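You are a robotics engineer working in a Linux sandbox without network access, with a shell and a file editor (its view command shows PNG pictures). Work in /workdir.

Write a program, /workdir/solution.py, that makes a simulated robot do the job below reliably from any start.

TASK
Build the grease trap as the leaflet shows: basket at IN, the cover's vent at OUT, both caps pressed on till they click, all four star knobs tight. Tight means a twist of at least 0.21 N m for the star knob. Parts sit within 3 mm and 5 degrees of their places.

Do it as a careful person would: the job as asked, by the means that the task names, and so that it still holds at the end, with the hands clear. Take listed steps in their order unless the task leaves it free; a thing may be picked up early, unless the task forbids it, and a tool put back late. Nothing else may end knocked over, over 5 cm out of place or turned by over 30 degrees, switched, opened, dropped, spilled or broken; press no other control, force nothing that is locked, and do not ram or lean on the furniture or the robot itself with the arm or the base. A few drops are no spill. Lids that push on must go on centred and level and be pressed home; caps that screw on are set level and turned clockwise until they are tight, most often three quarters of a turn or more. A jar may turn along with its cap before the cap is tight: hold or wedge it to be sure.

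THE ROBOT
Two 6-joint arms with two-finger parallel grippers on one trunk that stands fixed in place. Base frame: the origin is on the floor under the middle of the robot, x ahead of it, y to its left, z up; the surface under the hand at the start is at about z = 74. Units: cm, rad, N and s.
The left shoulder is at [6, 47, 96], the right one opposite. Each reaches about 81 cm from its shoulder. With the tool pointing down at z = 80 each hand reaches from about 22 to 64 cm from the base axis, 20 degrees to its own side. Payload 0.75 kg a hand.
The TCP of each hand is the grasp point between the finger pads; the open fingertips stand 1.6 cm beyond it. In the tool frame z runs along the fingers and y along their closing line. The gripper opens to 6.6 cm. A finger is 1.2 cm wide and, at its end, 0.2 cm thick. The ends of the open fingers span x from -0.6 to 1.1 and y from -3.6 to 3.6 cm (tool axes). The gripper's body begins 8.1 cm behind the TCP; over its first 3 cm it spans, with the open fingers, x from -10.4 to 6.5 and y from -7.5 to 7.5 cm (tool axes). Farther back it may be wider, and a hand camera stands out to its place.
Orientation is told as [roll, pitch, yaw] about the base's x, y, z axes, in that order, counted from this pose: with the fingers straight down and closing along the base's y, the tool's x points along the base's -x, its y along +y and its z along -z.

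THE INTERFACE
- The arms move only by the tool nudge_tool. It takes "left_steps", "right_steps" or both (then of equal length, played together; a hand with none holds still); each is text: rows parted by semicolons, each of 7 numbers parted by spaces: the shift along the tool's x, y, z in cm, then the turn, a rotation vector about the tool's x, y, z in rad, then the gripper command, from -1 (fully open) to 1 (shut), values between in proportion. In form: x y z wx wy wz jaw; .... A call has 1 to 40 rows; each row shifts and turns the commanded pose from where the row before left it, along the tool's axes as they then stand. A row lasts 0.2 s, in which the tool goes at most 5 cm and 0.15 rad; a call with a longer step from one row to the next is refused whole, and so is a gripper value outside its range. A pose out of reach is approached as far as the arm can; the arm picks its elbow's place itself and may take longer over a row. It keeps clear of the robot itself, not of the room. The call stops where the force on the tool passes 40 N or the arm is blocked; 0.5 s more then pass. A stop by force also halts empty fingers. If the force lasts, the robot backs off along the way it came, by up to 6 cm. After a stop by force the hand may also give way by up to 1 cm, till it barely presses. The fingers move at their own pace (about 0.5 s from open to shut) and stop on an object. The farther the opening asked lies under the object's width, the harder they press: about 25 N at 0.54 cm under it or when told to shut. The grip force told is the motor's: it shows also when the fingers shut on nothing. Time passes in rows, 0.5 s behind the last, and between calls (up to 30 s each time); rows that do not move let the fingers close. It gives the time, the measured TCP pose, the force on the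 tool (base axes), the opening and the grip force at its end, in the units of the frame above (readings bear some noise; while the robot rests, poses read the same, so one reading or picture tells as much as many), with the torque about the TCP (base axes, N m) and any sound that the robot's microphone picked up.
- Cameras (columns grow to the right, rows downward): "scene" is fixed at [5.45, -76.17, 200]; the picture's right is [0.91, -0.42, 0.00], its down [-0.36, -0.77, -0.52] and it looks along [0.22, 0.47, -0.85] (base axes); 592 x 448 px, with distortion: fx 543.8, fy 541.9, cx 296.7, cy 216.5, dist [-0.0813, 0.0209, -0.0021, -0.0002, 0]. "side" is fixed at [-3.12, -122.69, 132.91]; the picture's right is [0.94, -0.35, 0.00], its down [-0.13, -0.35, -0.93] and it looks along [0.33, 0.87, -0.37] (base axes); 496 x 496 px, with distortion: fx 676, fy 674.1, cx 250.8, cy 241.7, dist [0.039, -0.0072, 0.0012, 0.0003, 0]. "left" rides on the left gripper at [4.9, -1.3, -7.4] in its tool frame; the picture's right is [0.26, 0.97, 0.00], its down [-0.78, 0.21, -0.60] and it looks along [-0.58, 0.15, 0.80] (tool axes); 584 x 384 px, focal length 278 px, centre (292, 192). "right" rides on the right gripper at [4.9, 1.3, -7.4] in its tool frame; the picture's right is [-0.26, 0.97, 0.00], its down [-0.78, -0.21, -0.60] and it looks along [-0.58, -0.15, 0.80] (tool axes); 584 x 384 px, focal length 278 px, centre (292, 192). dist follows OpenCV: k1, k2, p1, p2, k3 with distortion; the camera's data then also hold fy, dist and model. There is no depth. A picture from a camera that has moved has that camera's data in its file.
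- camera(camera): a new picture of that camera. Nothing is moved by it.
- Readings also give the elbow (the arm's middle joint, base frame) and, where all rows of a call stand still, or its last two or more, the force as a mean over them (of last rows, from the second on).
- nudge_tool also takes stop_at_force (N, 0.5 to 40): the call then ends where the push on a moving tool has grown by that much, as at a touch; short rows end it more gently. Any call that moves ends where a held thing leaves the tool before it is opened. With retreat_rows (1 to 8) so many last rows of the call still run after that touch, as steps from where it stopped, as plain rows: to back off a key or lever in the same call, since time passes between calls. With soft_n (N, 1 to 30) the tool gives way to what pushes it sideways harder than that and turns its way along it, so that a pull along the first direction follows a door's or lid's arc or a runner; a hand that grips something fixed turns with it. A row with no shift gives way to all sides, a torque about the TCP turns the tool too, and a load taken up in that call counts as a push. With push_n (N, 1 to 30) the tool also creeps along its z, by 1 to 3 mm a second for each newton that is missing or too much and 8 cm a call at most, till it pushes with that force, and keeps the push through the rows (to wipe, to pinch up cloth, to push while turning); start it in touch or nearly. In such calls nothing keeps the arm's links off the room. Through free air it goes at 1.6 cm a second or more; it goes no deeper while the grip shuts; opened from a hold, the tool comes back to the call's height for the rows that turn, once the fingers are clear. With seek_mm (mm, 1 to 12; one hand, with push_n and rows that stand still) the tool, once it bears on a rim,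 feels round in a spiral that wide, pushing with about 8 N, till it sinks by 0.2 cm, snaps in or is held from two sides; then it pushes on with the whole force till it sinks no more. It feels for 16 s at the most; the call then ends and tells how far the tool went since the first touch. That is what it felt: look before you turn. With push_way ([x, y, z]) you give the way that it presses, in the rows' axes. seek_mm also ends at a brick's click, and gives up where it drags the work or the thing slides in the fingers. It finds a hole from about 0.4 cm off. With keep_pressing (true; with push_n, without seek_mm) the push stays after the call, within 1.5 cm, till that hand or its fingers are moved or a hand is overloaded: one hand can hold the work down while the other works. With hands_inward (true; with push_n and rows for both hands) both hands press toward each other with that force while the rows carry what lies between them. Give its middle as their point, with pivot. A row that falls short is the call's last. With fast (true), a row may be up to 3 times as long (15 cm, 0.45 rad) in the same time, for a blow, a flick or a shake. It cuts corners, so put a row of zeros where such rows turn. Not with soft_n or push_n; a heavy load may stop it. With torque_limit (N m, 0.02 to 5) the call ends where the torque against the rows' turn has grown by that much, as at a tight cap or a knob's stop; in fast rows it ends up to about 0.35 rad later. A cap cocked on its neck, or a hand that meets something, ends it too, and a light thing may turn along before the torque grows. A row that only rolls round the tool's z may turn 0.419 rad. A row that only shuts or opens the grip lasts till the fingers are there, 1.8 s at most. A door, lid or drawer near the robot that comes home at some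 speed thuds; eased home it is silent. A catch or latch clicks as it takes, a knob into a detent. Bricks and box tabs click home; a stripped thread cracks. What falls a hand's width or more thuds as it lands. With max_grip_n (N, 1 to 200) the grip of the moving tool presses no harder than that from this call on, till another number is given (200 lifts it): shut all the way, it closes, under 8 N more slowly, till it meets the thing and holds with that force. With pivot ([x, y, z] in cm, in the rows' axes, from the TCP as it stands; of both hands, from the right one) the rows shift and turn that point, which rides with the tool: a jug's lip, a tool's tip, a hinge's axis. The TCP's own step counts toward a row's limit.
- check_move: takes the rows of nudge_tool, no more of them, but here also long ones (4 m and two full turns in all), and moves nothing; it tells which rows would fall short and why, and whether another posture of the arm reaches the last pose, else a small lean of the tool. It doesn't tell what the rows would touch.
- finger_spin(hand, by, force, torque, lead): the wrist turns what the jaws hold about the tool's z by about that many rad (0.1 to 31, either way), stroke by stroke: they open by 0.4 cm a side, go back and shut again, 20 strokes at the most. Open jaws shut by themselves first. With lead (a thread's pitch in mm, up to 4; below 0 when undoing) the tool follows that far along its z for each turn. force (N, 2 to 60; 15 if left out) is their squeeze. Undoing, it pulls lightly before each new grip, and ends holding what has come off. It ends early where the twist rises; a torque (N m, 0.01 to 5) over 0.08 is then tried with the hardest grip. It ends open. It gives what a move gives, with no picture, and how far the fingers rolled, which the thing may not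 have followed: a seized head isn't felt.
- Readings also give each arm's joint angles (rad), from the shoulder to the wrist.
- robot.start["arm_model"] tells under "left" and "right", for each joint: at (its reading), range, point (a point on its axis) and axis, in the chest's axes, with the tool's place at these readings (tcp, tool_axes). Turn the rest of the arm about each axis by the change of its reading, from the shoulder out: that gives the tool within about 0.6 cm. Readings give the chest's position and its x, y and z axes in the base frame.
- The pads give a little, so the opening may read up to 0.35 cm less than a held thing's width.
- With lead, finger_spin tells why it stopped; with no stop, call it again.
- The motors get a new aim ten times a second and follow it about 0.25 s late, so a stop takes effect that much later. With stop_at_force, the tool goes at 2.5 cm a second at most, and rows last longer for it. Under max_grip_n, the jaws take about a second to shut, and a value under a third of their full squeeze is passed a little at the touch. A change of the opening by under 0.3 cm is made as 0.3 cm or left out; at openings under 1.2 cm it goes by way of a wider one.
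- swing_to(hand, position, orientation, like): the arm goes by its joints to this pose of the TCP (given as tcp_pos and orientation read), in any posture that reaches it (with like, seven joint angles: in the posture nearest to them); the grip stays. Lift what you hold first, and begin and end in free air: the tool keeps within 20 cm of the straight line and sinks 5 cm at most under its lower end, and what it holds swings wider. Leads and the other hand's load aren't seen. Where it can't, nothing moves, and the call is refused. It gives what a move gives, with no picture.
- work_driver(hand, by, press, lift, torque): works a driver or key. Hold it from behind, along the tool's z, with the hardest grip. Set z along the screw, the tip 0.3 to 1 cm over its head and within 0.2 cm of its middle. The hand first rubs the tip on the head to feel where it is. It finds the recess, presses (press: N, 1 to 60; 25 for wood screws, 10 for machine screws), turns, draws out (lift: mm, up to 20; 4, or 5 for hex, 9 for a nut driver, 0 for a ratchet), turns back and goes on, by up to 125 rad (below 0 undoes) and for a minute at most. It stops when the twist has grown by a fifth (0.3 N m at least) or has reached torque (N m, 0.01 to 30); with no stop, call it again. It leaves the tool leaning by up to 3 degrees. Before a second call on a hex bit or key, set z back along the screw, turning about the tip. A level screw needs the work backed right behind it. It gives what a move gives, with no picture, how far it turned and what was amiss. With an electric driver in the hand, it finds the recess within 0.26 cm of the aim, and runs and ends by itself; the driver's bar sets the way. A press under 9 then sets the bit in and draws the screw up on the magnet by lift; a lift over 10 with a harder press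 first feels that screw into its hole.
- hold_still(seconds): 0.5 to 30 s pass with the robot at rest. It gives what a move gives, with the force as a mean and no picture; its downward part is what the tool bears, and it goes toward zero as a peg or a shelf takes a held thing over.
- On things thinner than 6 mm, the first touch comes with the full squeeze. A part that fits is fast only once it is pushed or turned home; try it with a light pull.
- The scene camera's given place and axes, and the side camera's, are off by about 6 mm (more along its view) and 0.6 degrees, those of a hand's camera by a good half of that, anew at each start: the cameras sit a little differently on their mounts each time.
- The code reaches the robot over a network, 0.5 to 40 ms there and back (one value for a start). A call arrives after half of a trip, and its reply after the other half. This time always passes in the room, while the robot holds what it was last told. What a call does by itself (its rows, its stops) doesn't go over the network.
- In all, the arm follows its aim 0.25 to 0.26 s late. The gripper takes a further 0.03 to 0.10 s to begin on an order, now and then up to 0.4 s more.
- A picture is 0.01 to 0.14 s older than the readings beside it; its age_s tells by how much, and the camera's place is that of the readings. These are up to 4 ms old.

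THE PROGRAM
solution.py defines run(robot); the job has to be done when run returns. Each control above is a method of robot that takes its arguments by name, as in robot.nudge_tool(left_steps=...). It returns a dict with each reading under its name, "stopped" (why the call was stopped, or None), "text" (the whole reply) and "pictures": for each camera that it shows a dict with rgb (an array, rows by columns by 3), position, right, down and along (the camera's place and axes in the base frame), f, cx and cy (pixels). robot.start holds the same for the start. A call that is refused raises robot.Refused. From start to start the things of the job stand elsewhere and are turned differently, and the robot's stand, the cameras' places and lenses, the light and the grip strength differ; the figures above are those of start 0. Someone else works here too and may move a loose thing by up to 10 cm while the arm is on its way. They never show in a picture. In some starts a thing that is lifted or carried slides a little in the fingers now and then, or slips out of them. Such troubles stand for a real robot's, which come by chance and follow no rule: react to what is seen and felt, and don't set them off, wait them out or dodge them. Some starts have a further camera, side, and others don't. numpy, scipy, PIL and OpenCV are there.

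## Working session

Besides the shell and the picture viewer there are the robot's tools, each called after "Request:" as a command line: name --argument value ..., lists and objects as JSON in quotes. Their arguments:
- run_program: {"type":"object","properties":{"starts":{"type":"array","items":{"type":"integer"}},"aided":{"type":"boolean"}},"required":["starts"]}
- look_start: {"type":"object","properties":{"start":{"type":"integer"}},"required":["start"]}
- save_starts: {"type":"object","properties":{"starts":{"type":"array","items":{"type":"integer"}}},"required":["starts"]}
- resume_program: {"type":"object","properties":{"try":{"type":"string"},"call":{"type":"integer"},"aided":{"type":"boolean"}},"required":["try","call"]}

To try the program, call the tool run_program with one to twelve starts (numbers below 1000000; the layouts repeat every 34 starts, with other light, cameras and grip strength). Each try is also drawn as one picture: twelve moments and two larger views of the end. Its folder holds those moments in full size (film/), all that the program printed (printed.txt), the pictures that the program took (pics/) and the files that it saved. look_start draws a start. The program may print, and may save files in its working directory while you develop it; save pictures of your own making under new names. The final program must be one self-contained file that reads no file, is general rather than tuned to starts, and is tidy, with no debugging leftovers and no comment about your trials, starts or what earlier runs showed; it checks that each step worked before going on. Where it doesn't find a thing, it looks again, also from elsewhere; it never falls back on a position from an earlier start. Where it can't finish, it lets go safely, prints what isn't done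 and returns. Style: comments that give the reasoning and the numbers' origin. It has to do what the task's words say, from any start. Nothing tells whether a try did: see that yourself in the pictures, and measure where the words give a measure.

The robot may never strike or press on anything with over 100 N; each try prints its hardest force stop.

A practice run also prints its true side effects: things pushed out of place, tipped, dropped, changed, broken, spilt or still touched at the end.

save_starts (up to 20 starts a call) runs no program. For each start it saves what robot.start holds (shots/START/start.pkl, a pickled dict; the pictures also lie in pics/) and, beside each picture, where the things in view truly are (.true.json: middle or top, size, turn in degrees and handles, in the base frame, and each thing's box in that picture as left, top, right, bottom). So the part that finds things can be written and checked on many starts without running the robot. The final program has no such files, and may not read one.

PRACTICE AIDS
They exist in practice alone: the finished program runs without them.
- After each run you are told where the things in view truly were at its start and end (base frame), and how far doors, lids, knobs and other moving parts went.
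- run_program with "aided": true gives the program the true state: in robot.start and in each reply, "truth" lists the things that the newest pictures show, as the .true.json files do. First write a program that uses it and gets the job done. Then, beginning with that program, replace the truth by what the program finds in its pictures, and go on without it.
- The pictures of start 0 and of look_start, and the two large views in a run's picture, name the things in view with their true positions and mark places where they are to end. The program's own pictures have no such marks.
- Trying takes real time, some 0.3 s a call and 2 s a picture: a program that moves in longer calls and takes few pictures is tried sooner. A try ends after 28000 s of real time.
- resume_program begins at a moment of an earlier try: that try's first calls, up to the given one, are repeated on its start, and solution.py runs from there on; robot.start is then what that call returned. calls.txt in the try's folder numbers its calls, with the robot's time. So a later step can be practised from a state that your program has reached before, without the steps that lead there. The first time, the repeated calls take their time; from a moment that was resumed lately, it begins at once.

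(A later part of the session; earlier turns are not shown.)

```bash
cd /workdir; cat dev/head.txt dev/m1_geom.py dev/m2_shape.py dev/m3_parts.py
```

```text
"""Build the grease trap as its leaflet shows.

The arms first calibrate themselves on the tank and find the kit by laying measured shapes on their cameras'
pictures. For each step of the leaflet the tank is drawn to where the arms reach it, one hand brings the part
while the other one's camera watches, and the result is checked by sight, sound or twist before going on.
"""
from copy import copy
from itertools import chain as concat, product
from types import SimpleNamespace

import cv2
import numpy as np
from scipy.linalg import block_diag
from scipy.ndimage import binary_fill_holes
from scipy.spatial import ConvexHull
from scipy.spatial.transform import Rotation


class Setback(Exception):
    """A step went wrong in a way that another try may mend."""


# ======================================================================================
# Rigid motions. A pose is a 4 x 4 matrix; lengths are in cm.
# ======================================================================================
X, Y, Z = np.eye(3)
DEG = np.pi / 180


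def rot(vector):
    return cv2.Rodrigues(np.asarray(vector, float))[0]


def rotvec(R):
    return Rotation.from_matrix(R[:3, :3]).as_rotvec()


def frame(R=np.eye(3), p=(0, 0, 0)):
    T = np.eye(4)
    T[:3, :3], T[:3, 3] = R, p
    return T


def shift(*p):
    return frame(p=np.ravel(p))


def turn(vector, about=(0, 0, 0)):
    R = rot(vector)
    return frame(R, about - R @ about)


def inv(T):
    return frame(T[:3, :3].T, -T[:3, :3].T @ T[:3, 3])


def apply(T, points):
    return np.asarray(points) @ T[:3, :3].T + T[:3, 3]


def unit(v):
    return v / (np.linalg.norm(v, axis=-1, keepdims=True) + 1e-12)


def norm(v):
    return float(np.linalg.norm(v))


def wrap(angle, period=2 * np.pi):
    return (angle + period / 2) % period - period / 2


def flat(x, y, z, yaw):
    """The pose of a thing that stands level."""
    return frame(rot(Z * yaw), (x, y, z))


def yaw_of(T):
    return np.arctan2(T[1, 0], T[0, 0])


def tilt_of(T):
    return np.arccos(np.clip(T[2, 2], -1, 1))


def moved(T, step):
    """T shifted by step[:3] and turned by step[3:] about its own origin, in the outer axes."""
    return frame(rot(step[3:]) @ T[:3, :3], T[:3, 3] + step[:3])


def step_to(A, B):
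    """The step with moved(A, step) == B."""
    return np.r_[B[:3, 3] - A[:3, 3], rotvec(B[:3, :3] @ A[:3, :3].T)]


def spread(xy, z, tilt, yaw):
    """Covariance of a pose from its standard deviations in cm and degrees."""
    return np.diag(np.array([xy, xy, z, tilt * DEG, tilt * DEG, yaw * DEG]) ** 2)


def in_axes(cov, R):
    """A pose covariance told along the columns of R, in the outer axes."""
    B = np.kron(np.eye(2), R[:3, :3])
    return B @ cov @ B.T
from m1_geom import *
# ======================================================================================
# Shapes: unions of convex solids, with the edges that a camera can see on them.
# ======================================================================================


class Solid:
    """The convex body between two outlines whose corners answer each other."""

    def __init__(self, a, b, drawn=True):
        a, b = self.ends = np.array(a, float), np.array(b, float)
        self.corners = np.vstack([a, b])
        planes = ConvexHull(self.corners).equations
        self.planes = planes[np.unique(planes.round(5) + 0.0, axis=0, return_index=True)[1]]
        self.lines = [*zip(a, b), *zip(a, np.roll(a, -1, 0)), *zip(b, np.roll(b, -1, 0))] if drawn else []
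        self.rings, self.barrel = [], None

    def at(self, T):
        """A copy at another pose, which has to leave the axes of its rings as they are."""
        solid = Solid(*apply(T, self.ends))
        solid.lines = [apply(T, line) for line in self.lines]
        solid.rings = [(apply(T, middle), *rest) for middle, *rest in self.rings]
        solid.barrel = self.barrel and (*apply(T, self.barrel[:2]), self.barrel[2])
        return solid


def prism(outline, axis, lo, hi, drawn=True):
    """An outline drawn out along x, y or z (0, 1, 2) and told in the other axes: (y, z), (z, x) or (x, y)."""
    order = np.argsort([(axis + 1) % 3, (axis + 2) % 3, axis])
    return Solid(*(np.c_[outline, np.full(len(outline), h)][:, order] for h in (lo, hi)), drawn)


def box(x0, x1, y0, y1, z0, z1, drawn=True):
    return prism([(x0, y0), (x1, y0), (x1, y1), (x0, y1)], 2, z0, z1, drawn)


def pipe(middle, axis, lo, hi, radius, bore=None):
    """A round solid. It shows its end circles and, as the view has it, two lines of outline."""
    angles = np.arange(12) * np.pi / 6
    solid = prism(middle + radius * np.c_[np.cos(angles), np.sin(angles)], axis, lo, hi, drawn=False)
    ends = [end.mean(0) for end in solid.ends]
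    solid.rings = [(end, axis, r) for end in ends for r in (radius, bore) if r]
    solid.barrel = (*ends, radius)
    return solid


class Shape:
    """Solids, and flat marks on them (lines and rings), sampled every `pitch` cm along their edges."""

    def __init__(self, solids, pitch, lines=(), rings=()):
        self.solids, self.pitch, self.lines, self.rings = solids, pitch, lines, rings
        self.planes = np.vstack([s.planes for s in solids]).astype(np.float32)
        self.first = np.cumsum([0] + [len(s.planes) for s in solids[:-1]])
        self.corners = np.vstack([s.corners for s in solids])
        self.middle = (self.corners.min(0) + self.corners.max(0)) / 2
        self.half = np.ptp(self.corners, axis=0) / 2
        self.radius = np.linalg.norm(self.corners - self.middle, axis=1).max()
        self.barrels = [s.barrel for s in solids if s.barrel]
        edges = [line for s in solids for line in s.lines]
        lines = edges + list(lines)
        counts = [max(1, round(norm(np.subtract(b, a)) / pitch)) for a, b in lines]
        points, tangents = [], []
        for (a, b), n in zip(lines, counts):
            along = np.subtract(b, a)
            points.append(a + np.outer((np.arange(n) + 0.5) / n, along))
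            tangents.append(np.tile(unit(along), (n, 1)))
        for middle, axis, radius in [ring for s in solids for ring in s.rings] + list(rings):
            u, v = np.eye(3)[[(axis + 1) % 3, (axis + 2) % 3]]
            angles = np.linspace(0, 2 * np.pi, 32 if radius > 0.6 else 10, endpoint=False)[:, None]
            points.append(middle + radius * (np.cos(angles) * u + np.sin(angles) * v))
            tangents.append(np.cos(angles) * v - np.sin(angles) * u)
        points, tangents = np.vstack(points), np.vstack(tangents)
        creases = self.find_creases(points, tangents, sum(counts[:len(edges)]))
        self.points, self.tangents = points[creases], tangents[creases]

    def find_creases(self, points, tangents, count):
        """Where solids join flush or overlap, their edges are none of the whole shape."""
        u = unit(np.cross(tangents, [0.31, 0.57, 0.76]))
        v = np.cross(tangents, u)
        inside = sum((self.depth(points + 0.02 * (np.cos(a) * u + np.sin(a) * v)) > 0).astype(int)
                     for a in np.arange(24) * np.pi / 12 + 0.05)
        keep = (inside != 12) & (inside < 23)
        keep[count:] = inside[count:] < 23
        return keep

    def heights(self, points):
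        return points.astype(np.float32) @ self.planes[:, :3].T + self.planes[:, 3]

    def depth(self, points):
        """How deep points lie in the shape; outside, minus (at most) their distance from it."""
        return -np.concatenate([np.maximum.reduceat(self.heights(part), self.first, axis=1).min(1)
                                for part in np.array_split(points, len(points) // 2000 + 1)])

    def entry(self, eye, points, grow=0.0):
        """For the rays from eye (0) through points (1): where each first meets the shape, else inf."""
        start = self.heights(eye[None]) - np.float32(grow)
        slope = (points - eye).astype(np.float32) @ self.planes[:, :3].T
        slope[slope == 0] = 1e-9
        at = -start / slope
        enter = np.maximum.reduceat(np.where(slope < 0, at, 0), self.first, axis=1)
        leave = np.minimum.reduceat(np.where(slope > 0, at, np.inf), self.first, axis=1)
        return np.where(enter < leave, enter, np.inf).min(1)

    def edges(self, eye):
        """All edge samples and their tangents for a camera at eye, hidden ones included."""
        points, tangents = [self.points], [self.tangents]
        for a, b, radius in self.barrels:
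            along = unit(b - a)
            out = eye - a - along * ((eye - a) @ along)
            cos = min(radius / (norm(out) + 1e-9), 1.0)
            n = max(2, round(norm(b - a) / self.pitch + 0.01))
            for sign in (-1, 1):
                side = radius * (cos * unit(out) + sign * np.sqrt(1 - cos * cos) * np.cross(along, unit(out)))
                points.append(a + side + np.outer((np.arange(n) + 0.5) / n, b - a))
                tangents.append(np.tile(along, (n, 1)))
        return np.vstack(points), np.vstack(tangents)


def joined(parts, pitch):
    """One shape out of several, each given as (shape, pose)."""
    return Shape([solid.at(T) for shape, T in parts for solid in shape.solids], pitch,
                 [apply(T, line) for shape, T in parts for line in shape.lines],
                 [(apply(T, middle), *rest) for shape, T in parts for middle, *rest in shape.rings])
from m2_shape import *
# ======================================================================================
# The kit. All sizes were measured by fitting these shapes to close pictures of the parts.
# Each frame has z up when the part is built in, and x along the flow, from IN to OUT.
# ======================================================================================
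BOTH = (-1, 1)
TABLE = 74.0
STAND = TABLE + 0.2                             # the height of the tank's frame
RIM = 12.8                                      # top of the tank's walls and flanges
FLOOR = 0.3                                     # the walls are as thick
SLOTS = (-4.0, -1.1, 1.8, 4.7)
CRADLE = -8.5
NOTCH = 12.85                                   # middle of the end walls
STUDS = [(x, y) for x in (-10.0, 10.0) for y in (-8.9, 8.9)]
STUD_TOP = 14.2
RISER = -3.25                                   # the tee's upright pipe, from its plate
VENT = 9.6
LID = 0.5                                       # thickness of the cover


def tank_shape():
    solids, lines = [box(-13, 13, -8, 8, 0, FLOOR), box(7.43, 11.8, -0.3, 0.3, FLOOR, 1.45)], []
    solids += [pipe(stud, 2, RIM, STUD_TOP, 0.29) for stud in STUDS]
    for s in BOTH:
        solids += [box(-13, 13, s * 7.7, s * 8, FLOOR, RIM), box(-13, 13, s * 8, s * 9.88, RIM - 0.4, RIM),
                   box(s * 12.7, s * 13, -7.7, 7.7, FLOOR, 7)]
        lines.append(((-13, s * 8, RIM), (13, s * 8, RIM)))        # the seam between wall and flange
        for u in BOTH:
            solids.append(prism([(u * 1.85, 7), (u * 7.7, 7), (u * 7.7, RIM), (u * 2.1, RIM), (u * 1.85, 12.4)],
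                                0, s * 12.7, s * 13))
            for x in SLOTS:                                        # ribs, flared at the top
                a, b = x + u * 0.3, x + u * 0.55
                solids += [prism(outline, 1, s * 7.1, s * 7.7) for outline in (
                    [(FLOOR, a), (11.9, a), (11.9, b), (FLOOR, b)],
                    [(11.9, a), (12.66, a + u * 0.22), (12.66, a + u * 0.32), (11.9, b)])]
        lean = s * np.array([0, 0.62, 0.74, 0.3])                  # the cradle's walls form a funnel
        heights = (FLOOR, 1.95, 1.95, FLOOR)
        solids += [prism(list(zip(heights, CRADLE + s * 3.02 + lean)), 1, -4.03, 4.03),
                   prism(list(zip(s * 5.63 + lean, heights)), 0, CRADLE - 2.5, CRADLE + 2.5)]
    return Shape(solids, 0.8, lines)


def basket_shape():
    solids = [box(-2.9, 2.9, -5.5, 5.5, 0, 0.25), box(-0.6, 0.6, -5.5, 5.5, 10.7, 11.8)]
    for s in BOTH:
        solids += [box(s * 2.65, s * 2.9, -5.5, 5.5, 0.25, 6), box(-2.65, 2.65, s * 5.25, s * 5.5, 0.25, 6),
                   box(-0.6, 0.6, s * 5.2, s * 5.5, 6, 10.7)]
    return Shape(solids, 0.4)


def plate_shape(low, high):
    """A baffle that is open between these heights."""
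    solids = [box(-0.2, 0.2, s * 5.55, s * 7.55, low, high) for s in BOTH]
    solids += [box(-0.2, 0.2, -7.55, 7.55, a, b) for a, b in ((0, low), (high, 12.2)) if b > a]
    return Shape(solids, 0.4)


def fitting_shape(*inner):
    """A plate with a groove for the tank's wall and a stub outside (+x), and what it has inside."""
    cheeks = [prism([(0, s * 0.55), (6.4, s * 0.55), (6.4, s * 0.21), (0.5, s * 0.21), (0, s * 0.47)], 1, -2.6, 2.6)
              for s in BOTH]
    return Shape([box(-0.21, 0.21, -1.8, 1.8, 0.6, 6.4), *cheeks, pipe((0, 2.6), 0, 0.55, 2.6, 1.6, 1.38), *inner],
                 0.25)


def cover_shape():
    solids = [box(-13, 13, -9.9, 9.9, 0, LID), box(-4.45, 4.45, -0.68, 0.68, 3.0, 4.05),
              *(box(s * 3.05, s * 4.15, -0.6, 0.6, LID, 3.0) for s in BOTH),
              pipe((VENT, 0), 2, LID, 0.85, 1.5), pipe((VENT, 0), 2, 0.85, 1.85, 1.02, 0.72)]
    label = [(-6.05, -6.53, LID), (6.05, -6.53, LID), (6.05, -3.5, LID), (-6.05, -3.5, LID)]
    return Shape(solids, 0.5, list(zip(label, np.roll(label, 1, 0))),
                 [(np.array([*stud, LID]), 2, 0.35) for stud in STUDS])


def closed_tank_shape():
    hull = Shape([box(-13, 13, -8, 8, 0, RIM), box(-13, 13, -9.88, 9.88, RIM - 0.4, RIM),
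                  *(pipe(stud, 2, RIM, STUD_TOP, 0.29) for stud in STUDS)], 0.5)
    return joined([(cover_shape(), shift(RIM * Z)), (hull, np.eye(4))], 0.5)


def knob_shape():
    lobes = np.array([(1.52, 0.14), (0.96, 0.56), (-0.96, 0.56), (-1.52, 0.14)])
    lobes = np.vstack([lobes, -lobes])
    solids = [prism(lobes @ rot(Z * k * np.pi / 3)[:2, :2], 2, 0.6, 1.6) for k in range(3)]
    for solid in solids:                        # the lobes are rounded: only their upper and lower edges show
        del solid.lines[:len(lobes)]
    return Shape(solids + [pipe((0, 0), 2, 0, 0.6, 0.8)], 0.15, rings=[(1.6 * Z, 2, 0.28)])


def rack_shape():
    """The board with the four plate slots and the two notched stands for the pipes."""
    solids = [box(-13, 13, -16, 16, 0, 0.8)]
    solids += [box(x + s * 0.4, x + s * 0.8, -0.5, 15.5, 0.8, 2.8) for x in RACK_SLOTS for s in BOTH]
    for x, notch, top in ((-8.0, 2.6, 6.3), (7.25, 6.4, 10.25)):
        solids.append(box(x - 0.15, x + 0.15, -12.4, -5.6, 0.8, notch))
        solids += [box(x - 0.15, x + 0.15, -9 + s * 1.85, -9 + s * 3.4, notch, top) for s in BOTH]
    return Shape(solids, 0.5)


RACK_SLOTS = (-10.55, -6.95, -3.35, 0.25)
SHAPES = {
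    "tank": tank_shape(),
    "basket": basket_shape(),
    "weir plate": plate_shape(7.15, 10.2),
    "scum plate": plate_shape(0, 3.5),
    "inlet pipe": fitting_shape(pipe((0, 2.6), 0, -2.6, -0.55, 1.6, 1.38)),
    "outlet tee": fitting_shape(pipe((0, 2.6), 0, -1.8, -0.55, 1.6), pipe((RISER, 0), 2, -4.8, 4.6, 1.6, 1.38)),
    "rodding cap": Shape([pipe((0, 0), 2, 0.7, 2.3, 1.83), pipe((0, 0), 2, 0, 0.7, 1.3)], 0.2),
    "cover": cover_shape(),
    "closed tank": closed_tank_shape(),
    "star knob": knob_shape(),
    "vent cap": Shape([pipe((0, 0), 2, 0, 1.6, 1.42)], 0.2, rings=[(0 * Z, 2, 1.05)]),
    "rack": rack_shape(),
    "board": Shape([box(-14, 14, -16, 16, 0, 0.8)], 0.8),
}
```

```bash
cd /workdir; cat dev/m4_vision.py dev/m5_arm.py
```

```text
from m2_shape import *
# ======================================================================================
# Seeing: a shape's pose is found by laying its edges on the edges of a picture.
# ======================================================================================


class View:
    """One picture, free of distortion, with the pose of its camera (x right, y down, z along)."""

    def __init__(self, picture, pose=None):
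        rgb = np.ascontiguousarray(picture["rgb"])
        self.f = np.array([picture["f"], picture.get("fy", picture["f"])])
        self.centre = np.array([picture["cx"], picture["cy"]]) - 0.5      # pixel i spans i to i + 1
        if "dist" in picture:
            K = np.array([[self.f[0], 0, self.centre[0]], [0, self.f[1], self.centre[1]], [0, 0, 1]])
            rgb = cv2.undistort(rgb, K, np.array(picture["dist"], float))
        self.rgb = rgb.astype(np.float32)
        self.size = np.array(rgb.shape[1::-1])
        told = frame(np.c_[picture["right"], picture["down"], picture["along"]], picture["position"])
        self.pose = frame(rot(rotvec(told)), told[:3, 3]) if pose is None else pose
        self.free = np.ones(rgb.shape[:2], bool)        # False where the fingers are
        self.arm = self.colours = None
        # Colour gradients at twice the resolution, as a share of the brightness around them, so that
        # edges count alike in light and shade.
        fine = cv2.GaussianBlur(cv2.resize(self.rgb, None, fx=2, fy=2, interpolation=cv2.INTER_CUBIC), (0, 0), 1.2)
        gx, gy = (cv2.Sobel(fine, cv2.CV_32F, *d, ksize=1) for d in ((1, 0), (0, 1)))
        mean = np.full((1, 3), 1 / 3, np.float32)
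        self.tensor = cv2.merge([cv2.transform(g, mean) for g in (gx * gx, gx * gy, gy * gy)])
        self.light = cv2.GaussianBlur(cv2.transform(self.rgb, mean), (0, 0), 3) + 40

    def project(self, points):
        local = apply(inv(self.pose), points)
        return local[..., :2] / np.maximum(local[..., 2:], 0.5) * self.f + self.centre

    def rays(self, pixels):
        pixels = np.asarray(pixels, float)
        local = np.concatenate([(pixels - self.centre) / self.f, np.ones(pixels.shape[:-1] + (1,))], -1)
        return local @ self.pose[:3, :3].T

    def on_plane(self, pixels, z):
        rays = self.rays(pixels)
        return self.pose[:3, 3] + rays * (z - self.pose[2, 3]) / np.minimum(rays[..., 2:], -1e-3)

    def shows(self, pixels, rim=3):
        inside = ((pixels >= rim) & (pixels < self.size - 1 - rim)).all(-1)
        index = np.clip(np.rint(pixels), 0, self.size - 1).astype(int)
        return inside & self.free[index[..., 1], index[..., 0]]

    def silhouette(self, bodies):
        """The pixels that convex bodies cover, each given by its corners."""
        mask = np.zeros(self.free.shape, np.uint8)
        for corners in bodies:
            if ((corners - self.pose[:3, 3]) @ self.pose[:3, 2]).max() > 0.5:
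                cv2.fillConvexPoly(mask, cv2.convexHull(np.rint(self.project(corners)).astype(np.int32)), 1)
        return mask

    def blank(self, bodies, rim):
        self.free &= cv2.dilate(self.silhouette(bodies), np.ones((2 * rim + 1, 2 * rim + 1), np.uint8)) == 0

    def blank_balls(self, balls):
        depth = (balls[:, :3] - self.pose[:3, 3]) @ self.pose[:3, 2]
        free = self.free.astype(np.uint8)
        for ball, pixel, z in zip(balls, self.project(balls[:, :3]), depth):
            if z > ball[3] + 1:
                cv2.circle(free, np.rint(pixel).astype(int).tolist(), int(self.f[0] * ball[3] / z) + 2, 0, -1)
        self.free = free > 0

    def hidden(self, points, things, grow=0.0):
        """Which points lie behind one of the things, given as (shape, pose)."""
        eye = self.pose[:3, 3]
        rays = points - eye
        length = np.linalg.norm(rays, axis=1)
        hidden = np.zeros(len(points), bool)
        for shape, T in things:
            to = apply(T, shape.middle) - eye
            along = np.clip(rays @ to / length, 0, length)
            near = np.flatnonzero(~hidden & (to @ to - 2 * along * (rays @ to) / length + along ** 2
                                             < (shape.radius + abs(grow)) ** 2))
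            if len(near):
                back = inv(T)
                met = shape.entry(apply(back, eye), apply(back, points[near]), grow)
                hidden[near] = met < 1 - max(grow, 0) * 3 / length[near]
        return hidden

    def visible_edges(self, shape, T, others=()):
        """Indices into shape.edges of the samples that the picture should show."""
        points, tangents = shape.edges(apply(inv(T), self.pose[:3, 3]))
        points, tangents = apply(T, points), tangents @ T[:3, :3].T
        rays = points - self.pose[:3, 3]
        index = np.flatnonzero(self.shows(self.project(points)) & (rays @ self.pose[:3, 2] > 2)
                               & (np.abs((unit(rays) * tangents).sum(1)) < 0.97))
        index = index[~self.hidden(points[index], [(shape, T)], -0.012)]
        index = index[~self.hidden(points[index], others, 0.05)]
        return index, points[index], tangents[index]

    def normals(self, points, tangents):
        """Pixels of edge samples, their normals there, and the move along these for a cm in space."""
        pixels = self.project(points)
        along = unit(self.project(points + 0.01 * tangents) - pixels)
        normals = np.c_[along[:, 1], -along[:, 0]]
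        depth = (points - self.pose[:3, 3]) @ self.pose[:3, 2]
        local = np.c_[normals * self.f, -(normals * (pixels - self.centre)).sum(1)] / depth[:, None]
        return pixels, normals, local @ self.pose[:3, :3].T

    def peaks(self, pixels, normals, reach):
        """Edges of the picture that cross the normals: strength (0 to 1) and offset, per half pixel."""
        offsets = np.arange(-2 * reach - 1, 2 * reach + 2) / 2
        at = (pixels[:, None] + offsets[:, None] * normals[:, None]).astype(np.float32)
        side = np.c_[-normals[:, 1], normals[:, 0]].astype(np.float32)[:, None]
        tensor = sum(cv2.remap(self.tensor, 2 * (at + s * side) + 0.5, None, cv2.INTER_LINEAR)
                     for s in (-1.2, 0, 1.2)) / 3
        nx, ny = normals.T.astype(np.float32)
        across = (tensor * np.c_[nx * nx, 2 * nx * ny, ny * ny][:, None]).sum(2)
        lengthwise = tensor[..., 0] + tensor[..., 2] - across
        slope = np.sqrt(np.maximum(across, 0))
        before, here, after = slope[:, :-2], slope[:, 1:-1], slope[:, 2:]
        # A true edge runs the way the model's does; 4 % of the brightness per pixel counts as half sure.
        light = cv2.remap(self.light, at, None, cv2.INTER_LINEAR, borderMode=cv2.BORDER_REPLICATE)
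        clear = np.sqrt(np.maximum(across - 4 * lengthwise, 0)) / light
        clear = (clear * self.shows(at, 1))[:, 1:-1]
        strength = clear ** 2 / (clear ** 2 + 0.04 ** 2) * ((here >= before) & (here > after))
        between = np.clip(0.25 * (before - after) / np.minimum(before - 2 * here + after, -1e-6), -0.25, 0.25)
        return strength, offsets[1:-1] + between


def edge_samples(shape, T, views, others, most):
    """The visible edge samples in each view, and how far a step of the pose moves them across, in pixels."""
    samples = []
    for view in views:
        _, points, tangents = view.visible_edges(shape, T, others)
        if len(points) > most:
            keep = np.linspace(0, len(points) - 1, most).astype(int)
            points, tangents = points[keep], tangents[keep]
        if len(points):
            pixels, normals, slopes = view.normals(points, tangents)
            samples.append((view, pixels, normals, np.c_[slopes, np.cross(points - T[:3, 3], slopes)]))
    return samples


def search(shape, T, cov, views, others, starts, keep):
    """The best few poses within the spread cov about T.

    For steps this small every edge sample just slides along its normal, so the picture is read once, along
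    these normals, and many starting poses climb at the same time on ever less blurred copies of it."""
    samples = edge_samples(shape, T, views, others, 350)
    if not samples:
        return []
    J = np.vstack([s[3] for s in samples]).astype(np.float32)
    reach = int(np.clip(2.7 * np.percentile(np.sqrt(((J @ cov) * J).sum(1)), 85) + 3, 5, 60))
    strength = np.vstack([view.peaks(pixels, normals, reach)[0] for view, pixels, normals, _ in samples])
    offsets = (np.arange(strength.shape[1], dtype=np.float32) - 2 * reach) / 2
    rows = np.arange(len(J)) * strength.shape[1]
    JJ = (J[:, :, None] * J[:, None]).reshape(-1, 36)
    prior = np.linalg.inv(cov)
    steps = np.random.default_rng(0).standard_normal((starts, 6)) @ np.linalg.cholesky(cov).T
    steps[0] = 0
    for blur in np.geomspace(max(reach / 7, 1.3), 0.9, 4):
        kernel = np.exp(-0.5 * (np.arange(-int(6 * blur), int(6 * blur) + 1) / (2 * blur)) ** 2)[None]
        mass, pull = (cv2.filter2D(a, -1, kernel, borderType=cv2.BORDER_CONSTANT).ravel()
                      for a in (strength, strength * offsets))
        for _ in range(5):
            slide = steps.astype(np.float32) @ J.T
            at = rows + np.clip(np.rint(2 * slide + 2 * reach), 0, 4 * reach).astype(int)
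            near = np.maximum(mass[at], 0) * (np.abs(slide) < reach)
            weight = near / (near + 0.3) / (near + 0.3) / (6 * blur ** 2)
            A = (weight * near @ JJ).reshape(-1, 6, 6) + prior
            steps = np.linalg.solve(A, (weight * pull[at] @ J)[..., None])[..., 0]
    score = np.minimum(near, 1).sum(1) - 2 * ((steps @ prior) * steps).sum(1)
    best = []
    for k in np.argsort(-score):
        if all(np.percentile(np.abs(slide[k] - slide[j]), 85) > 2 for j in best):
            best.append(k)
            if len(best) == keep:
                break
    return [moved(T, steps[k]) for k in best]


def refine(shape, T, mean, cov, views, others):
    """Pull the shape's edges onto the nearest ones in the pictures, to a fraction of a pixel."""
    prior = np.linalg.inv(cov)
    for blurs in ((2.0, 1.6, 1.3, 1.0), (1.2, 0.9, 0.7, 0.7, 0.7)):
        samples = edge_samples(shape, T, views, others, 700)
        if not samples:
            return None
        J = np.vstack([s[3] for s in samples])
        strength, offsets = (np.vstack(a) for a in zip(*(v.peaks(p, n, 5) for v, p, n, _ in samples)))
        step, home = np.zeros(6), step_to(T, mean)
        for blur in blurs:
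            near = strength * np.exp(-0.5 * ((offsets - (J @ step)[:, None]) / blur) ** 2)
            mass = near.sum(1)
            # Samples of one edge err together, so each counts as if it were off by 1.2 pixels.
            weight = 1 / (mass + 0.2) / 1.2 ** 2
            info = (J * (weight * mass)[:, None]).T @ J
            step = np.linalg.solve(info + prior, J.T @ (weight * (near * offsets).sum(1)) + prior @ home)
        T = moved(T, step)
    off = step_to(mean, T)
    share = np.minimum(mass, 1).mean()
    return SimpleNamespace(pose=T, info=info, cov=np.linalg.inv(info + prior), share=share, count=len(J),
                           score=len(J) * (share - 0.25) - off @ prior @ off)


def fit(shape, T, cov, views, others=(), starts=48, keep=3):
    """The pose of a shape that is expected at T with the spread cov. `share` of its edges were found."""
    best = None
    for rough in search(shape, T, cov, views, others, starts, keep) if starts else [T]:
        found = refine(shape, rough, T, cov, views, others)
        if found and (best is None or found.score > best.score):
            best = found
    return best
from m4_vision import *
from m3_parts import *
# ======================================================================================
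# The arms. Lengths and ranges are those of robot.start["arm_model"], the hand's from its pictures.
# ======================================================================================
DOWN = np.diag([-1.0, 1.0, -1.0])               # the tool's axes at orientation [0, 0, 0]
UPPER_ARM, FOREARM, HAND, KINK = 30.58, 30.0, 20.0, 0.1958
# The joints: waist, shoulder, elbow, forearm roll, wrist pitch, hand roll. The limits keep clear of the stops,
# of the stretched elbow and of the straight wrist, where small moves of the tool need large ones of the joints.
LOWEST = np.array([-2.0, -1.6, KINK + 0.40, -2.3, 0.22, -2.92])
HIGHEST = np.array([2.4, 1.14, 2.85, 2.3, 2.08, 2.92])
# Friction holds each joint this far (rad) behind its aim, as seen in slow moves to and fro.
PLAY = np.array([5.0, 11.8, 6.8, 2.3, 2.0, 4.5]) / 1000
OPEN = 6.6


def chain(side, q):
    """The tool's pose, and a point on and the way of each joint's axis; side is 1 for right, -1 for left."""
    waist = rot(Z * side * q[0])
    shoulder = np.array([6, -47 * side, 96.0])
    elbow = shoulder + waist @ [UPPER_ARM * np.sin(q[1] + KINK), 0, UPPER_ARM * np.cos(q[1] + KINK)]
    forearm = waist @ rot(Y * (q[1] + q[2])) @ rot(Z * side * q[3])
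    wrist = elbow + FOREARM * forearm[:, 2]
    hand = forearm @ rot(Y * q[4]) @ rot(Z * side * q[5])
    axes = [side * Z, waist[:, 1], waist[:, 1], side * forearm[:, 2], forearm[:, 1], side * hand[:, 2]]
    return (frame(hand, wrist + HAND * hand[:, 2]), np.array([shoulder, shoulder, elbow, wrist, wrist, wrist]),
            np.array(axes))


def angles(side, T):
    """Joint angles, elbow up, for tool poses (..., 4, 4); beyond reach the elbow comes out straight."""
    wrist = T[..., :3, 3] - HAND * T[..., :3, 2] - [6, -47 * side, 96]
    length = np.linalg.norm(wrist, axis=-1)
    waist = np.arctan2(wrist[..., 1], wrist[..., 0])
    lean = np.arctan2(np.hypot(wrist[..., 0], wrist[..., 1]), wrist[..., 2])
    upper, fore = (np.arccos(np.clip((a * a + length ** 2 - b * b) / (2 * a * length), -1, 1))
                   for a, b in ((UPPER_ARM, FOREARM), (FOREARM, UPPER_ARM)))
    c, s = np.cos(waist)[..., None], np.sin(waist)[..., None]
    out, across, up = c * T[..., 0, :3] + s * T[..., 1, :3], c * T[..., 1, :3] - s * T[..., 0, :3], T[..., 2, :3]
    c, s = np.cos(lean + fore)[..., None], np.sin(lean + fore)[..., None]
    under, along = c * out - s * up, s * out + c * up
    return np.stack([side * waist, lean - upper - KINK, upper + fore + KINK,
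                     side * np.arctan2(across[..., 2], under[..., 2]), np.arccos(np.clip(along[..., 2], -1, 1)),
                     side * np.arctan2(along[..., 1], -along[..., 0])], -1)


def finger_outline(side, opening, z, x0, x1, inner, outer):
    return [(x, side * (opening / 2 + y), z) for x, y in ((x1, inner), (x1, outer), (x0, outer), (x0, inner))]


# Cross sections of a finger: z, x from and to, and its inner and outer face counted from the pad.
FINGER = ((1.59, -0.03, 0.98, 0, 0.11), (-3.0, -1.7, 1.85, 0.457, 2.24), (-4.3, -2.3, 2.4, 0.55, 2.95),
          (-6.6, -2.65, 2.65, 0.7, 2.95))


def finger_solids(opening):
    return [Solid(finger_outline(s, opening, *a), finger_outline(s, opening, *b), drawn=False)
            for s in BOTH for a, b in zip(FINGER, FINGER[1:])]


def finger_tips(opening):
    """The tapered ends of the fingers, by which a hand's camera finds its own place on the hand."""
    solids = finger_solids(opening)[::3]
    return Shape(solids, 0.15, [line for s in solids for line in (*zip(*s.ends), s.ends[0][[0, 3]])])


def finger_balls():
    """The shut fingers as balls (x, y, z, radius), as wide at their ends as the pads are."""
    balls, z = [], 1.5
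    sections = np.array(FINGER)[::-1].T
    while z > -7.5:
        x0, x1, inner, outer = (np.interp(z, sections[0], column) for column in sections[1:])
        x0, x1, r = min(x0, -0.6), max(x1, 1.1), max(outer - inner, 0.2) / 2
        balls += [(x, s * (inner + r), z, r) for s in BOTH
                  for x in np.linspace(x0 + r, x1 - r, int((x1 - x0) / max(2 * r, 0.45)) + 1)]
        z -= max(1.5 * r, 0.35)
    return np.array(balls)


FINGER_BALLS = finger_balls()
# Behind the fingers: their rail, the camera, the bracket opposite it, and the wrist.
BODY_BALLS = np.array([(x, y, -10.0, 2.1) for x in (-1.3, 1.3) for y in np.linspace(-5.6, 5.6, 5)]
                      + [(4.7, y, z, 2.1) for y in (-1.5, 1.5) for z in (-8.4, -11.0)]
                      + [(x, y, -11.0, 2.9) for x in (-7.7, -4.5) for y in (-2.2, 2.2)]
                      + [(0, 0, z, 4.0) for z in (-13.5, -17.0, -20.5)])


def hand_balls(opening):
    return np.vstack([FINGER_BALLS + np.outer(np.sign(FINGER_BALLS[:, 1]), [0, opening / 2, 0, 0]), BODY_BALLS])


def placed(balls, poses):
    """Balls at each of these poses: (..., balls, 4)."""
    points = balls[:, :3] @ np.swapaxes(poses[..., :3, :3], -1, -2) + poses[..., None, :3, 3]
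    return np.concatenate([points, np.broadcast_to(balls[:, 3:], points.shape[:-1] + (1,))], -1)


# Ways of looking: straight down and from up to 60 degrees aside, each in 16 rolls.
GAZES = np.array([frame(rot(lean * DEG * rot(Z * way) @ X) @ DOWN @ rot(Z * roll))
                  for lean, ways in ((0, 1), (15, 6), (30, 12), (45, 16), (60, 16))
                  for way in np.arange(ways) * 2 * np.pi / ways for roll in np.arange(16) * np.pi / 8])


class Arm:
    """One arm. The motors' readings are off by a few degrees, but by the same few all through a run:
    with `offsets` added they give the true joint angles `q` and the true pose `tool`."""

    def __init__(self, robot, name):
        self.robot, self.name, self.side = robot, name, 1 if name == "right" else -1
        self.shoulder = np.array([6, -47 * self.side, 96.0])
        self.offsets, self.calibrated = np.zeros(6), False
        self.lag = np.zeros(6)                  # how far each joint's aim is ahead of the joint
        self.jaw = OPEN                         # the opening asked for
        self.held = self.hold = None            # the thing in the fingers, and its pose in the tool's frame
        self.width = 0.0                        # the opening at which the fingers met it
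        self.clicked = False                    # whether a catch was heard since this was last reset
        self.note(robot.start)
        self.target = self.q
        self.told_mount = inv(self.read) @ View(robot.start["pictures"][name]).pose
        self.mount = self.told_mount

    def note(self, reply):
        self.reply = reply
        self.listen(reply)
        orientation = Rotation.from_euler("xyz", reply[self.name + "_orientation"]).as_matrix()
        self.read = frame(orientation @ DOWN, reply[self.name + "_tcp_pos"])
        self.opening = reply[self.name + "_opening"]
        self.force = np.array(reply[self.name + "_ft_force"])

    def listen(self, reply):
        heard = " ".join(line for line in reply["text"].splitlines() if line.startswith("heard"))
        self.clicked = self.clicked or "snap" in heard or "click" in heard

    @property
    def q(self):
        return angles(self.side, self.read) + self.offsets

    @property
    def tool(self):
        return chain(self.side, self.q)[0]

    def joints(self, T):
        return angles(self.side, T)

    def margin(self, T):
        """How far (rad) the joints are from their limits at these poses; below 0 they are out of reach."""
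        q = self.joints(T) - self.offsets
        return np.minimum(q - LOWEST, HIGHEST - q).min(-1)

    def viewpoints(self, spot, distance):
        """Tool poses in reach that show the spot between the fingertips, 11 degrees above the picture's middle."""
        poses = shift(spot) @ GAZES @ shift(-distance * Z) @ turn(-0.2 * X) @ inv(self.mount)
        return poses[self.margin(poses) > 0.1]

    def balls(self, path):
        """The arm and what it holds, as balls, at each of these postures."""
        hand = hand_balls(self.opening if self.held else max(self.opening, self.jaw))
        if self.held:
            hand = np.vstack([hand, placed(self.held.kind.balls, self.hold)])
        tools, points, _ = zip(*(chain(self.side, q) for q in path))
        shares = np.linspace(0, 1, 5, endpoint=False)[:, None]
        links = [np.vstack([a + shares * (b - a) for a, b in (p[1:3], p[2:4])])[2:] for p in points]
        return np.concatenate([placed(hand, np.array(tools)), np.pad(links, ((0, 0), (0, 0), (0, 1)),
                                                                     constant_values=4.0)], 1)

    def picture(self):
        reply = self.robot.camera(camera=self.name)
        self.listen(reply)
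        view = View(reply["pictures"][self.name])
        self.read = view.pose @ inv(self.told_mount)
        view.arm, view.read, view.opening = self, self.read, self.opening
        self.pose_view(view)
        return view

    def pose_view(self, view):
        """Give a picture of this arm its true camera pose, and blank out the fingers."""
        view.tool = chain(self.side, angles(self.side, view.read) + self.offsets)[0]
        view.pose = view.tool @ self.mount
        view.free[:] = True
        view.blank([apply(view.tool, solid.corners) for solid in finger_solids(view.opening)], 3)

    def send(self, rows, **options):
        """Rows of shift and turn, at most 40 to a call, till one is stopped."""
        jaw = 1 - 2 * self.jaw / OPEN
        lines = [" ".join(f"{v:.5f}" for v in (*row, jaw)) for row in rows]
        for k in range(0, len(lines), 40):
            try:
                self.note(self.robot.nudge_tool(**{self.name + "_steps": ";".join(lines[k:k + 40])}, **options))
            except self.robot.Refused as refusal:
                raise Setback(f"a move was refused: {refusal}") from None
            if self.reply["stopped"]:           # the robot then aims where it is
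                self.target, self.lag = self.q, np.zeros(6)
                return False
        return True

    def follow(self, path, pace=3.0, bound=False, **options):
        """Go through joint angles at `pace` cm a row. Each joint's aim leads by the play on the side it moves
        to; so the tool arrives within about a millimetre instead of a centimetre. A hand that is `bound` by
        what it touches goes on from its last target, else its push would add up. False if it was stopped."""
        start = self.target if bound else self.q
        path = np.array([start, *path])
        lags, last = [self.lag], start
        for q in path[1:]:
            moves = np.abs(q - last) > 0.0008           # half a step of the encoders
            lags.append(np.where(moves, np.sign(q - last) * PLAY, lags[-1]))
            last = np.where(moves, q, last)
        aims = path - self.offsets + lags
        # Time the rows by the larger of the tool's way and turn; the last ones slow down, so nothing overshoots.
        poses = [chain(self.side, q)[0] for q in aims]
        gaps = [max(norm(b[:3, 3] - a[:3, 3]) / pace, norm(rotvec(inv(a) @ b)) / (0.045 * pace), 1e-6)
                for a, b in zip(poses, poses[1:])]
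        times = np.r_[0, np.cumsum(gaps)]
        ends = [t for t in (0.45, times[-1] - 0.6, times[-1] - 0.15) if 0 < t < times[-1] > 1.2] + [times[-1]]
        if times[-1] > 1.2:
            ends = [*np.linspace(ends[0], ends[1], int(ends[1] - ends[0]) + 2), *ends[2:]]
        rows, pose = [], poses[0]
        for t in ends:
            aim = chain(self.side, [np.interp(t, times, column) for column in aims.T])[0]
            step = inv(pose) @ aim
            parts = int(max(norm(step[:3, 3]) / 4.9, norm(rotvec(step)) / 0.148)) + 1
            spin = rotvec(step) / parts
            rows += [np.r_[rot(-k * spin) @ step[:3, 3] / parts, spin] for k in range(parts)]
            pose = aim
        done = self.send(rows + [np.zeros(6)], **options)
        # A joint that has not stirred has taken up only as much play as its aim has moved.
        stuck = (np.abs(self.q - start) < 0.002) & (np.abs(path - start).max(0) < 0.02)
        if done:
            self.lag = np.clip(lags[-1] + stuck * (path[-1] - self.q), -PLAY, PLAY)
            self.target = path[-1] + lags[-1] - self.lag
        return done

    def move(self, *poses, bound=False, **options):
        """Straight lines through these poses."""
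        poses = lines_through(chain(self.side, self.target)[0] if bound else self.tool, *poses)
        if self.margin(poses[-1]) < -0.15:
            raise Setback(f"the {self.name} arm does not reach that far")
        return self.follow(self.joints(poses), bound=bound, **options)

    def settle(self, T, within=0.08, point=(0, 0, 0)):
        """Correct the pose till this point of the tool is within so many cm of its place."""
        for _ in range(4):
            if norm(apply(self.tool, point) - apply(T, point)) < within and norm(rotvec(inv(T) @ self.tool)) < 0.01:
                break
            self.follow([self.joints(T)], pace=1.0)

    def push(self, force, **options):
        """Press straight down with this force."""
        lower = chain(self.side, self.joints(shift(-0.5 * Z) @ self.tool) - self.offsets)[0]
        self.send([np.zeros(6)] * 10, push_n=force, push_way=unit((inv(self.read) @ lower)[:3, 3]).tolist(), **options)
        self.target, self.lag = self.q, np.zeros(6)

    def still_holds(self):
        return self.opening > max(0.6 * self.width, self.width - 0.8)

    def grip(self, opening):
        self.jaw = opening
        self.send([np.zeros(6)] * 2)


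def lines_through(*poses, every=1.5):
    """Poses along straight lines through these, the first left out."""
    out = []
    for A, B in zip(poses, poses[1:]):
        step = step_to(A, B)
        n = int(max(norm(step[:3]) / every, norm(step[3:]) / (0.07 * every))) + 1
        out += [moved(A, step * (k + 1) / n) for k in range(n)]
    return np.array(out)
```

```bash
cd /workdir; cat dev/m6_calib.py dev/m7_find.py
```

```text
from m5_arm import *
# ======================================================================================
# Calibration: what the motors' readings are off by, from how things at rest look out of several postures.
# ======================================================================================


def loosened(info, floor):
    """Information that is nowhere surer than the covariance `floor` allows."""
    return info @ np.linalg.inv(np.eye(6) + floor @ info)


class Calibration:
    """Least squares over both arms' joint offsets and camera mounts and the poses of some landmarks."""

    def __init__(self, arms):
        self.arms, self.marks, self.sightings = arms, [], []
        self.mounts = []
        for arm in arms:
            # The camera sees its own fingers, and so where it truly sits on the hand.
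            view = View(arm.robot.start["pictures"][arm.name], arm.told_mount)
            found = fit(finger_tips(arm.opening), np.eye(4), spread(0.35, 0.35, 0.35, 0.35), [view])
            arm.mount = inv(found.pose) @ arm.told_mount
            self.mounts.append((arm.mount, np.linalg.inv(found.cov + spread(0.03, 0.03, 0.1, 0.1))))
        self.solve()

    def add_mark(self, shape, pose, cov):
        self.marks.append(SimpleNamespace(shape=shape, pose=pose, first=pose, sure=np.linalg.inv(cov)))
        self.solve()
        return self.marks[-1]

    def slopes(self, view, mark):
        """The camera's pose, and how each unknown moves the landmark as this camera places it."""
        arm, at = view.arm, mark.pose[:3, 3]
        tool, points, axes = chain(arm.side, angles(arm.side, view.read) + arm.offsets)
        camera, R = tool @ arm.mount, tool[:3, :3]
        J = np.zeros((6, 24 + 6 * len(self.marks)))
        k, m = 12 * self.arms.index(arm), 24 + 6 * [other is mark for other in self.marks].index(True)
        J[:, k:k + 6] = np.c_[np.cross(axes, at - points), axes].T
        J[:3, k + 6:k + 9] = R
        J[:, k + 9:k + 12] = np.c_[np.cross(R.T, at - camera[:3, 3]), R.T].T
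        J[:, m:m + 6] = -np.eye(6)
        return camera, J

    def solve(self):
        for _ in range(4):
            priors = []
            for arm, (mount, sure) in zip(self.arms, self.mounts):
                priors += [(np.diag(1 / (np.array([2, 2, 2, 3, 3, 3]) * DEG) ** 2), -arm.offsets),
                           (sure, step_to(arm.mount, mount))]
            priors += [(mark.sure, step_to(mark.pose, mark.first)) for mark in self.marks]
            A, b = block_diag(*(sure for sure, _ in priors)), np.concatenate([sure @ off for sure, off in priors])
            for seen in self.sightings:
                camera, J = self.slopes(seen, seen.mark)
                off, sure = step_to(camera @ seen.pose, seen.mark.pose), in_axes(seen.sure, camera)
                sure = sure / (1 + seen.doubt / 20)         # a wrong fit soon counts for little
                seen.doubt = off @ in_axes(seen.sure, camera) @ off
                A, b = A + J.T @ sure @ J, b + J.T @ sure @ off
            self.cov = np.linalg.inv(A)
            steps = iter((self.cov @ b).reshape(-1, 6))
            for arm in self.arms:
                arm.offsets, arm.mount = arm.offsets + next(steps), moved(arm.mount, next(steps))
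            for mark in self.marks:
                mark.pose = moved(mark.pose, next(steps))

    def look_for(self, mark, view, others=()):
        """Fit a landmark within what is still unknown."""
        view.arm.pose_view(view)
        J = self.slopes(view, mark)[1]
        cov = J @ self.cov @ J.T + spread(0.15, 0.15, 0.3, 0.3)
        return fit(mark.shape, mark.pose, cov, [view], others, starts=200 if cov[0, 0] + cov[1, 1] > 2 else 48)

    def add(self, mark, view, found):
        back = inv(view.pose)
        # The arm's model itself is good to about half a millimetre and a tenth of a degree.
        sure = in_axes(loosened(found.info, spread(0.05, 0.05, 0.1, 0.1)), back)
        self.sightings.append(SimpleNamespace(mark=mark, arm=view.arm, read=view.read, pose=back @ found.pose,
                                              sure=sure, doubt=0.0))
        self.solve()
from m6_calib import *
# ======================================================================================
# Finding: a part's colour tells where it is, its outline how it lies, its edges the exact pose.
# ======================================================================================


def rest_poses(shape, turns):
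    """The ways in which a shape with this many like sides can lie on the plane z = 0."""
    grid = shape.middle + shape.half * np.random.default_rng(0).uniform(-1, 1, (20000, 3))
    weight = grid[shape.depth(grid) > 0].mean(0)
    planes = ConvexHull(shape.corners).equations
    heights = -(planes[:, :3] @ weight + planes[:, 3])
    downs, poses = [], []
    for k in np.argsort(heights):
        down = planes[k, :3]
        # It stays on a face if its centre of weight is over that face, or all but.
        if ((planes[:, :3] @ (weight + heights[k] * down) + planes[:, 3]).max() < 0.02
                and all(down @ rot(Z * n * 2 * np.pi / turns) @ d < 0.97 for d in downs for n in range(turns))):
            downs.append(down)
            axis = unit(np.cross(down, -Z)) if abs(down[2]) < 0.9999 else X
            poses.append(frame(rot(axis * np.arccos(np.clip(-down[2], -1, 1))), -planes[k, 3] * Z))
    return poses


class Kind:
    """What a sort of thing looks like. It is the same after 1 / turns of a turn about its z."""

    def __init__(self, name, colour, turns, tumbles=True, painted=None):
        self.name, self.colour, self.turns, self.shape = name, colour, turns, SHAPES[name]
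        self.rests = rest_poses(self.shape, turns) if tumbles else [np.eye(4)]
        self.bodies = [solid.corners for solid in self.shape.solids]
        self.painted = painted or self.bodies
        # For keeping clear of other things: points 1.2 cm apart on its edges, and 2.5 cm apart in between.
        grids = np.vstack([list(product(*(np.linspace(a, b, int((b - a) / 2.5) + 2) for a, b in zip(c.min(0), c.max(0)))))
                           for c in self.bodies])
        points = np.vstack([self.shape.points, grids[self.shape.depth(grids) > -0.01]])
        self.balls = np.pad(points[np.unique(np.floor(points / 1.2), axis=0, return_index=True)[1]], ((0, 0), (0, 1)))


def rack_slot(k):
    return shift(RACK_SLOTS[k], 7.5, 0.8)


RACK_STAND = shift(-8.0, -9.0, 2.0)
PLATES = ("weir plate", "weir plate", "scum plate", "scum plate")       # as they come in the rack
SHAPES["full rack"] = joined([(SHAPES["rack"], np.eye(4)),
                              *((SHAPES[name], rack_slot(k)) for k, name in enumerate(PLATES))], 0.7)
KINDS = {kind.name: kind for kind in (
    Kind("tank", "blue", 1, False, [solid.corners for solid in (box(-13, 13, -8, 8, 0, RIM),
                                                                 box(-13, 13, -9.9, 9.9, RIM - 0.4, RIM))]),
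    Kind("closed tank", "blue", 1, False), Kind("cover", "blue", 1, False),
    Kind("full rack", "yellow", 1, False, [solid.corners for solid in SHAPES["full rack"].solids[-6:]]),
    Kind("rack", "plywood", 1, False), Kind("board", "plywood", 2, False),
    Kind("basket", "orange", 2), Kind("weir plate", "pale", 2), Kind("scum plate", "yellow", 2),
    Kind("inlet pipe", "grey", 2), Kind("outlet tee", "dark", 1), Kind("star knob", "dark", 6),
    Kind("rodding cap", "red", 12), Kind("vent cap", "green", 12))}


def in_work_area(points):
    """The hands reach no farther; the leaflet and the box of cloths with their like colours lie beyond."""
    return (points[..., 0] > 20) & (points[..., 0] < 77) & (np.abs(points[..., 1]) < 72)


def colours(view):
    """Masks by colour ratios, which neither shade nor exposure changes. The limits lie midway between the
    kit's colours; the greys are told from the table's wood as this picture shows it."""
    r, g, b = np.log(cv2.GaussianBlur(view.rgb, (0, 0), 0.8) + 10).transpose(2, 0, 1)
    red, blue, warm, value = r - g, b - g, r - b, view.rgb.mean(2)
    masks = {"blue": binary_fill_holes(warm < -0.2),            # tank and cover bear white labels
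             "green": (red < -0.2) & (blue < -0.2), "red": (red > 0.5) & (blue > -0.35 * red),
             "orange": (red > 0.33) & (blue < -0.3 * red) & (blue > -1.9 * red),
             "yellow": (red > 0) & (blue < -0.5) & (blue < -2.3 * red)}
    spots = view.on_plane(np.indices(value.shape)[::-1].transpose(1, 2, 0), TABLE)
    wood = view.free & in_work_area(spots) & (warm > 0.15) & (warm < 0.65) & (red > 0) & (value > 60)
    tone, light = (np.percentile(warm[wood], 40), np.percentile(value[wood], 60)) if wood.any() else (0.25, 180)
    wood &= (warm > 0.62 * tone) & (value > 0.6 * light)
    wood = cv2.morphologyEx(wood.astype(np.uint8), cv2.MORPH_OPEN, np.ones((5, 5), np.uint8))
    table = np.zeros_like(wood)                 # the floor beyond it is grey as well
    if wood.any():
        cv2.fillConvexPoly(table, cv2.convexHull(cv2.findNonZero(wood)), 1)
        masks["plywood"] = (wood > 0) & (cv2.blur(blue, (5, 5)) < np.percentile(blue[wood > 0], 75) - 0.07)
    masks["table"] = table > 0
    plain = masks["table"] & (warm > -0.2) & (red > -0.2) & (red < 0.3)
    masks["grey"] = plain & ((warm < 0.45 * tone) | (warm < 0.9 * tone) & (value < 0.58 * light))
    masks["dark"], masks["pale"] = masks["grey"] & (value < 0.8 * light), masks["grey"] & (value > 0.6 * light)
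    return masks


class Outlines:
    """Where a picture has a kind's colour, and where it would if the thing were there."""

    def __init__(self, view, kind, others):
        self.view, self.kind = view, kind
        if view.colours is None:
            view.colours = colours(view)
        solids = [apply(T, solid.corners) for shape, T in others for solid in shape.solids
                  if np.ptp(solid.corners, axis=0)[:2].min() < 27]         # things lie on the boards, not behind
        self.known = view.free & (cv2.dilate(view.silhouette(solids), np.ones((5, 5), np.uint8)) == 0)
        if kind.colour in ("dark", "grey", "pale"):
            self.known &= view.colours["table"]
        self.mask = self.known & view.colours.get(kind.colour, False)

    def match(self, T):
        """The share of the outline at T that can be seen, and how well this and the colour cover each other."""
        outline = self.view.silhouette([apply(T, corners) for corners in self.kind.painted])
        rim = 2 * int(0.2 * np.sqrt(outline.sum())) + 1
        around = cv2.dilate(outline, np.ones((rim, rim), np.uint8)) > 0
        seen = self.known & (outline > 0)
        return seen.sum() / max(outline.sum(), 1), (seen & self.mask).sum() / max((seen | around & self.mask).sum(), 1)

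    def guesses(self, near=None):
        """For each patch of colour, the poses at rest whose outlines match it best."""
        view, kind = self.view, self.kind
        corners = np.vstack(kind.painted)
        middle, radius = (corners.min(0) + corners.max(0)) / 2, norm(np.ptp(corners, axis=0)) / 2
        floor = TABLE + (0.0 if kind.name.endswith(("tank", "rack", "board")) else 0.4)
        rests = [(n, turn(Z * yaw) @ rest) for n, rest in enumerate(kind.rests)
                 for yaw in np.arange(0, 2 * np.pi / (kind.turns if abs(rest[2, 2]) > 0.99 else 1) - 0.01, np.pi / 12)]
        joined = cv2.dilate(self.mask.astype(np.uint8), np.ones((31, 31) if kind.colour == "plywood" else (3, 3)))
        count, labels, stats, centres = cv2.connectedComponentsWithStats(joined)
        for k in 1 + np.argsort(-stats[1:, cv2.CC_STAT_AREA]):
            spot = view.on_plane(centres[k], floor + apply(kind.rests[0], middle)[2])
            size = radius * view.f[0] / ((spot - view.pose[:3, 3]) @ view.pose[:3, 2])
            blob = self.mask & (labels == k)
            if (not in_work_area(spot) or not 0.25 * size ** 2 < blob.sum() < 9 * size ** 2 or size < 5
                    or near is not None and norm(spot[:2] - near[:2]) > radius + 2):
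                continue
            # Patch and outlines are drawn at a scale that makes the thing 40 pixels across.
            scale = 20 / size
            warp = np.c_[scale * np.eye(2), 48 - scale * centres[k]]
            patch, known = (cv2.warpAffine(cv2.GaussianBlur(a.astype(np.float32), (0, 0), 0.4 / scale), warp, (97, 97))
                            for a in (blob, self.known))
            scored = []
            for n, rest in rests:
                height = floor + apply(rest, middle)[2]
                at = view.on_plane(centres[k], height) - rest[:3, :3] @ middle
                outline = np.zeros((61, 61), np.uint8)
                for body in kind.painted:
                    pixels = (view.project(body @ rest[:3, :3].T + at) - centres[k]) * scale + 30
                    cv2.fillConvexPoly(outline, cv2.convexHull(np.rint(16 * pixels).astype(np.int32)), 1, shift=4)
                both, seen = (cv2.matchTemplate(a, outline.astype(np.float32), cv2.TM_CCORR) for a in (patch, known))
                overlaps = both / (seen + patch.sum() - both + 0.1 * (outline.sum() - seen))
                for _ in range(4 if blob.sum() > 1.15 * outline.sum() / scale ** 2 else 1):     # two things as one patch
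                    _, overlap, _, best = cv2.minMaxLoc(overlaps)
                    cv2.circle(overlaps, best, 4, 0, -1)
                    at = view.on_plane(centres[k] + (np.array(best) - 18) / scale, height) - rest[:3, :3] @ middle
                    scored.append((overlap, n, frame(rest[:3, :3], at)))
            scored.sort(key=lambda entry: -entry[0])
            room = [10] if len(kind.rests) == 1 else [2] * len(kind.rests)
            for overlap, n, T in scored:
                if room[n] and overlap > max(0.3, 0.78 * scored[0][0]):
                    room[n] -= 1
                    yield T


def find(kind, views, others, near=None, hint=None):
    """The best fit of a thing of this kind, none of the others, that the first view shows; or None.
    `near` limits the search to that place, and `hint` is a pose to try besides those at rest."""
    view, best = views[0], None
    outlines = Outlines(view, kind, others)
    cov = spread(0.3 + 0.05 * kind.shape.radius, 0.4, 7 if len(kind.rests) > 1 else 1, 7)
    if view.arm is None:
        cov = cov + spread(0.8, 0.5, 0.7, 0)
    elif not view.arm.calibrated:
        cov = cov + spread(2, 2, 4, 0)
    for T in [*([] if hint is None else [hint]), *outlines.guesses(near)]:
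        found = fit(kind.shape, T, cov, views, others, keep=2)
        if found and found.count > 25:
            seen, overlap = outlines.match(found.pose)
            # A small round part looks much the same from all sides; it is more likely to stand than to lie.
            found.merit = found.share * overlap ** 0.5 * min(seen / 0.6, 1) * (1 if tilt_of(found.pose) < 0.5 else 0.87)
            if found.share > 0.35 and seen > 0.35 and overlap > 0.35 and (best is None or found.merit > best.merit):
                best = found
    return best
```

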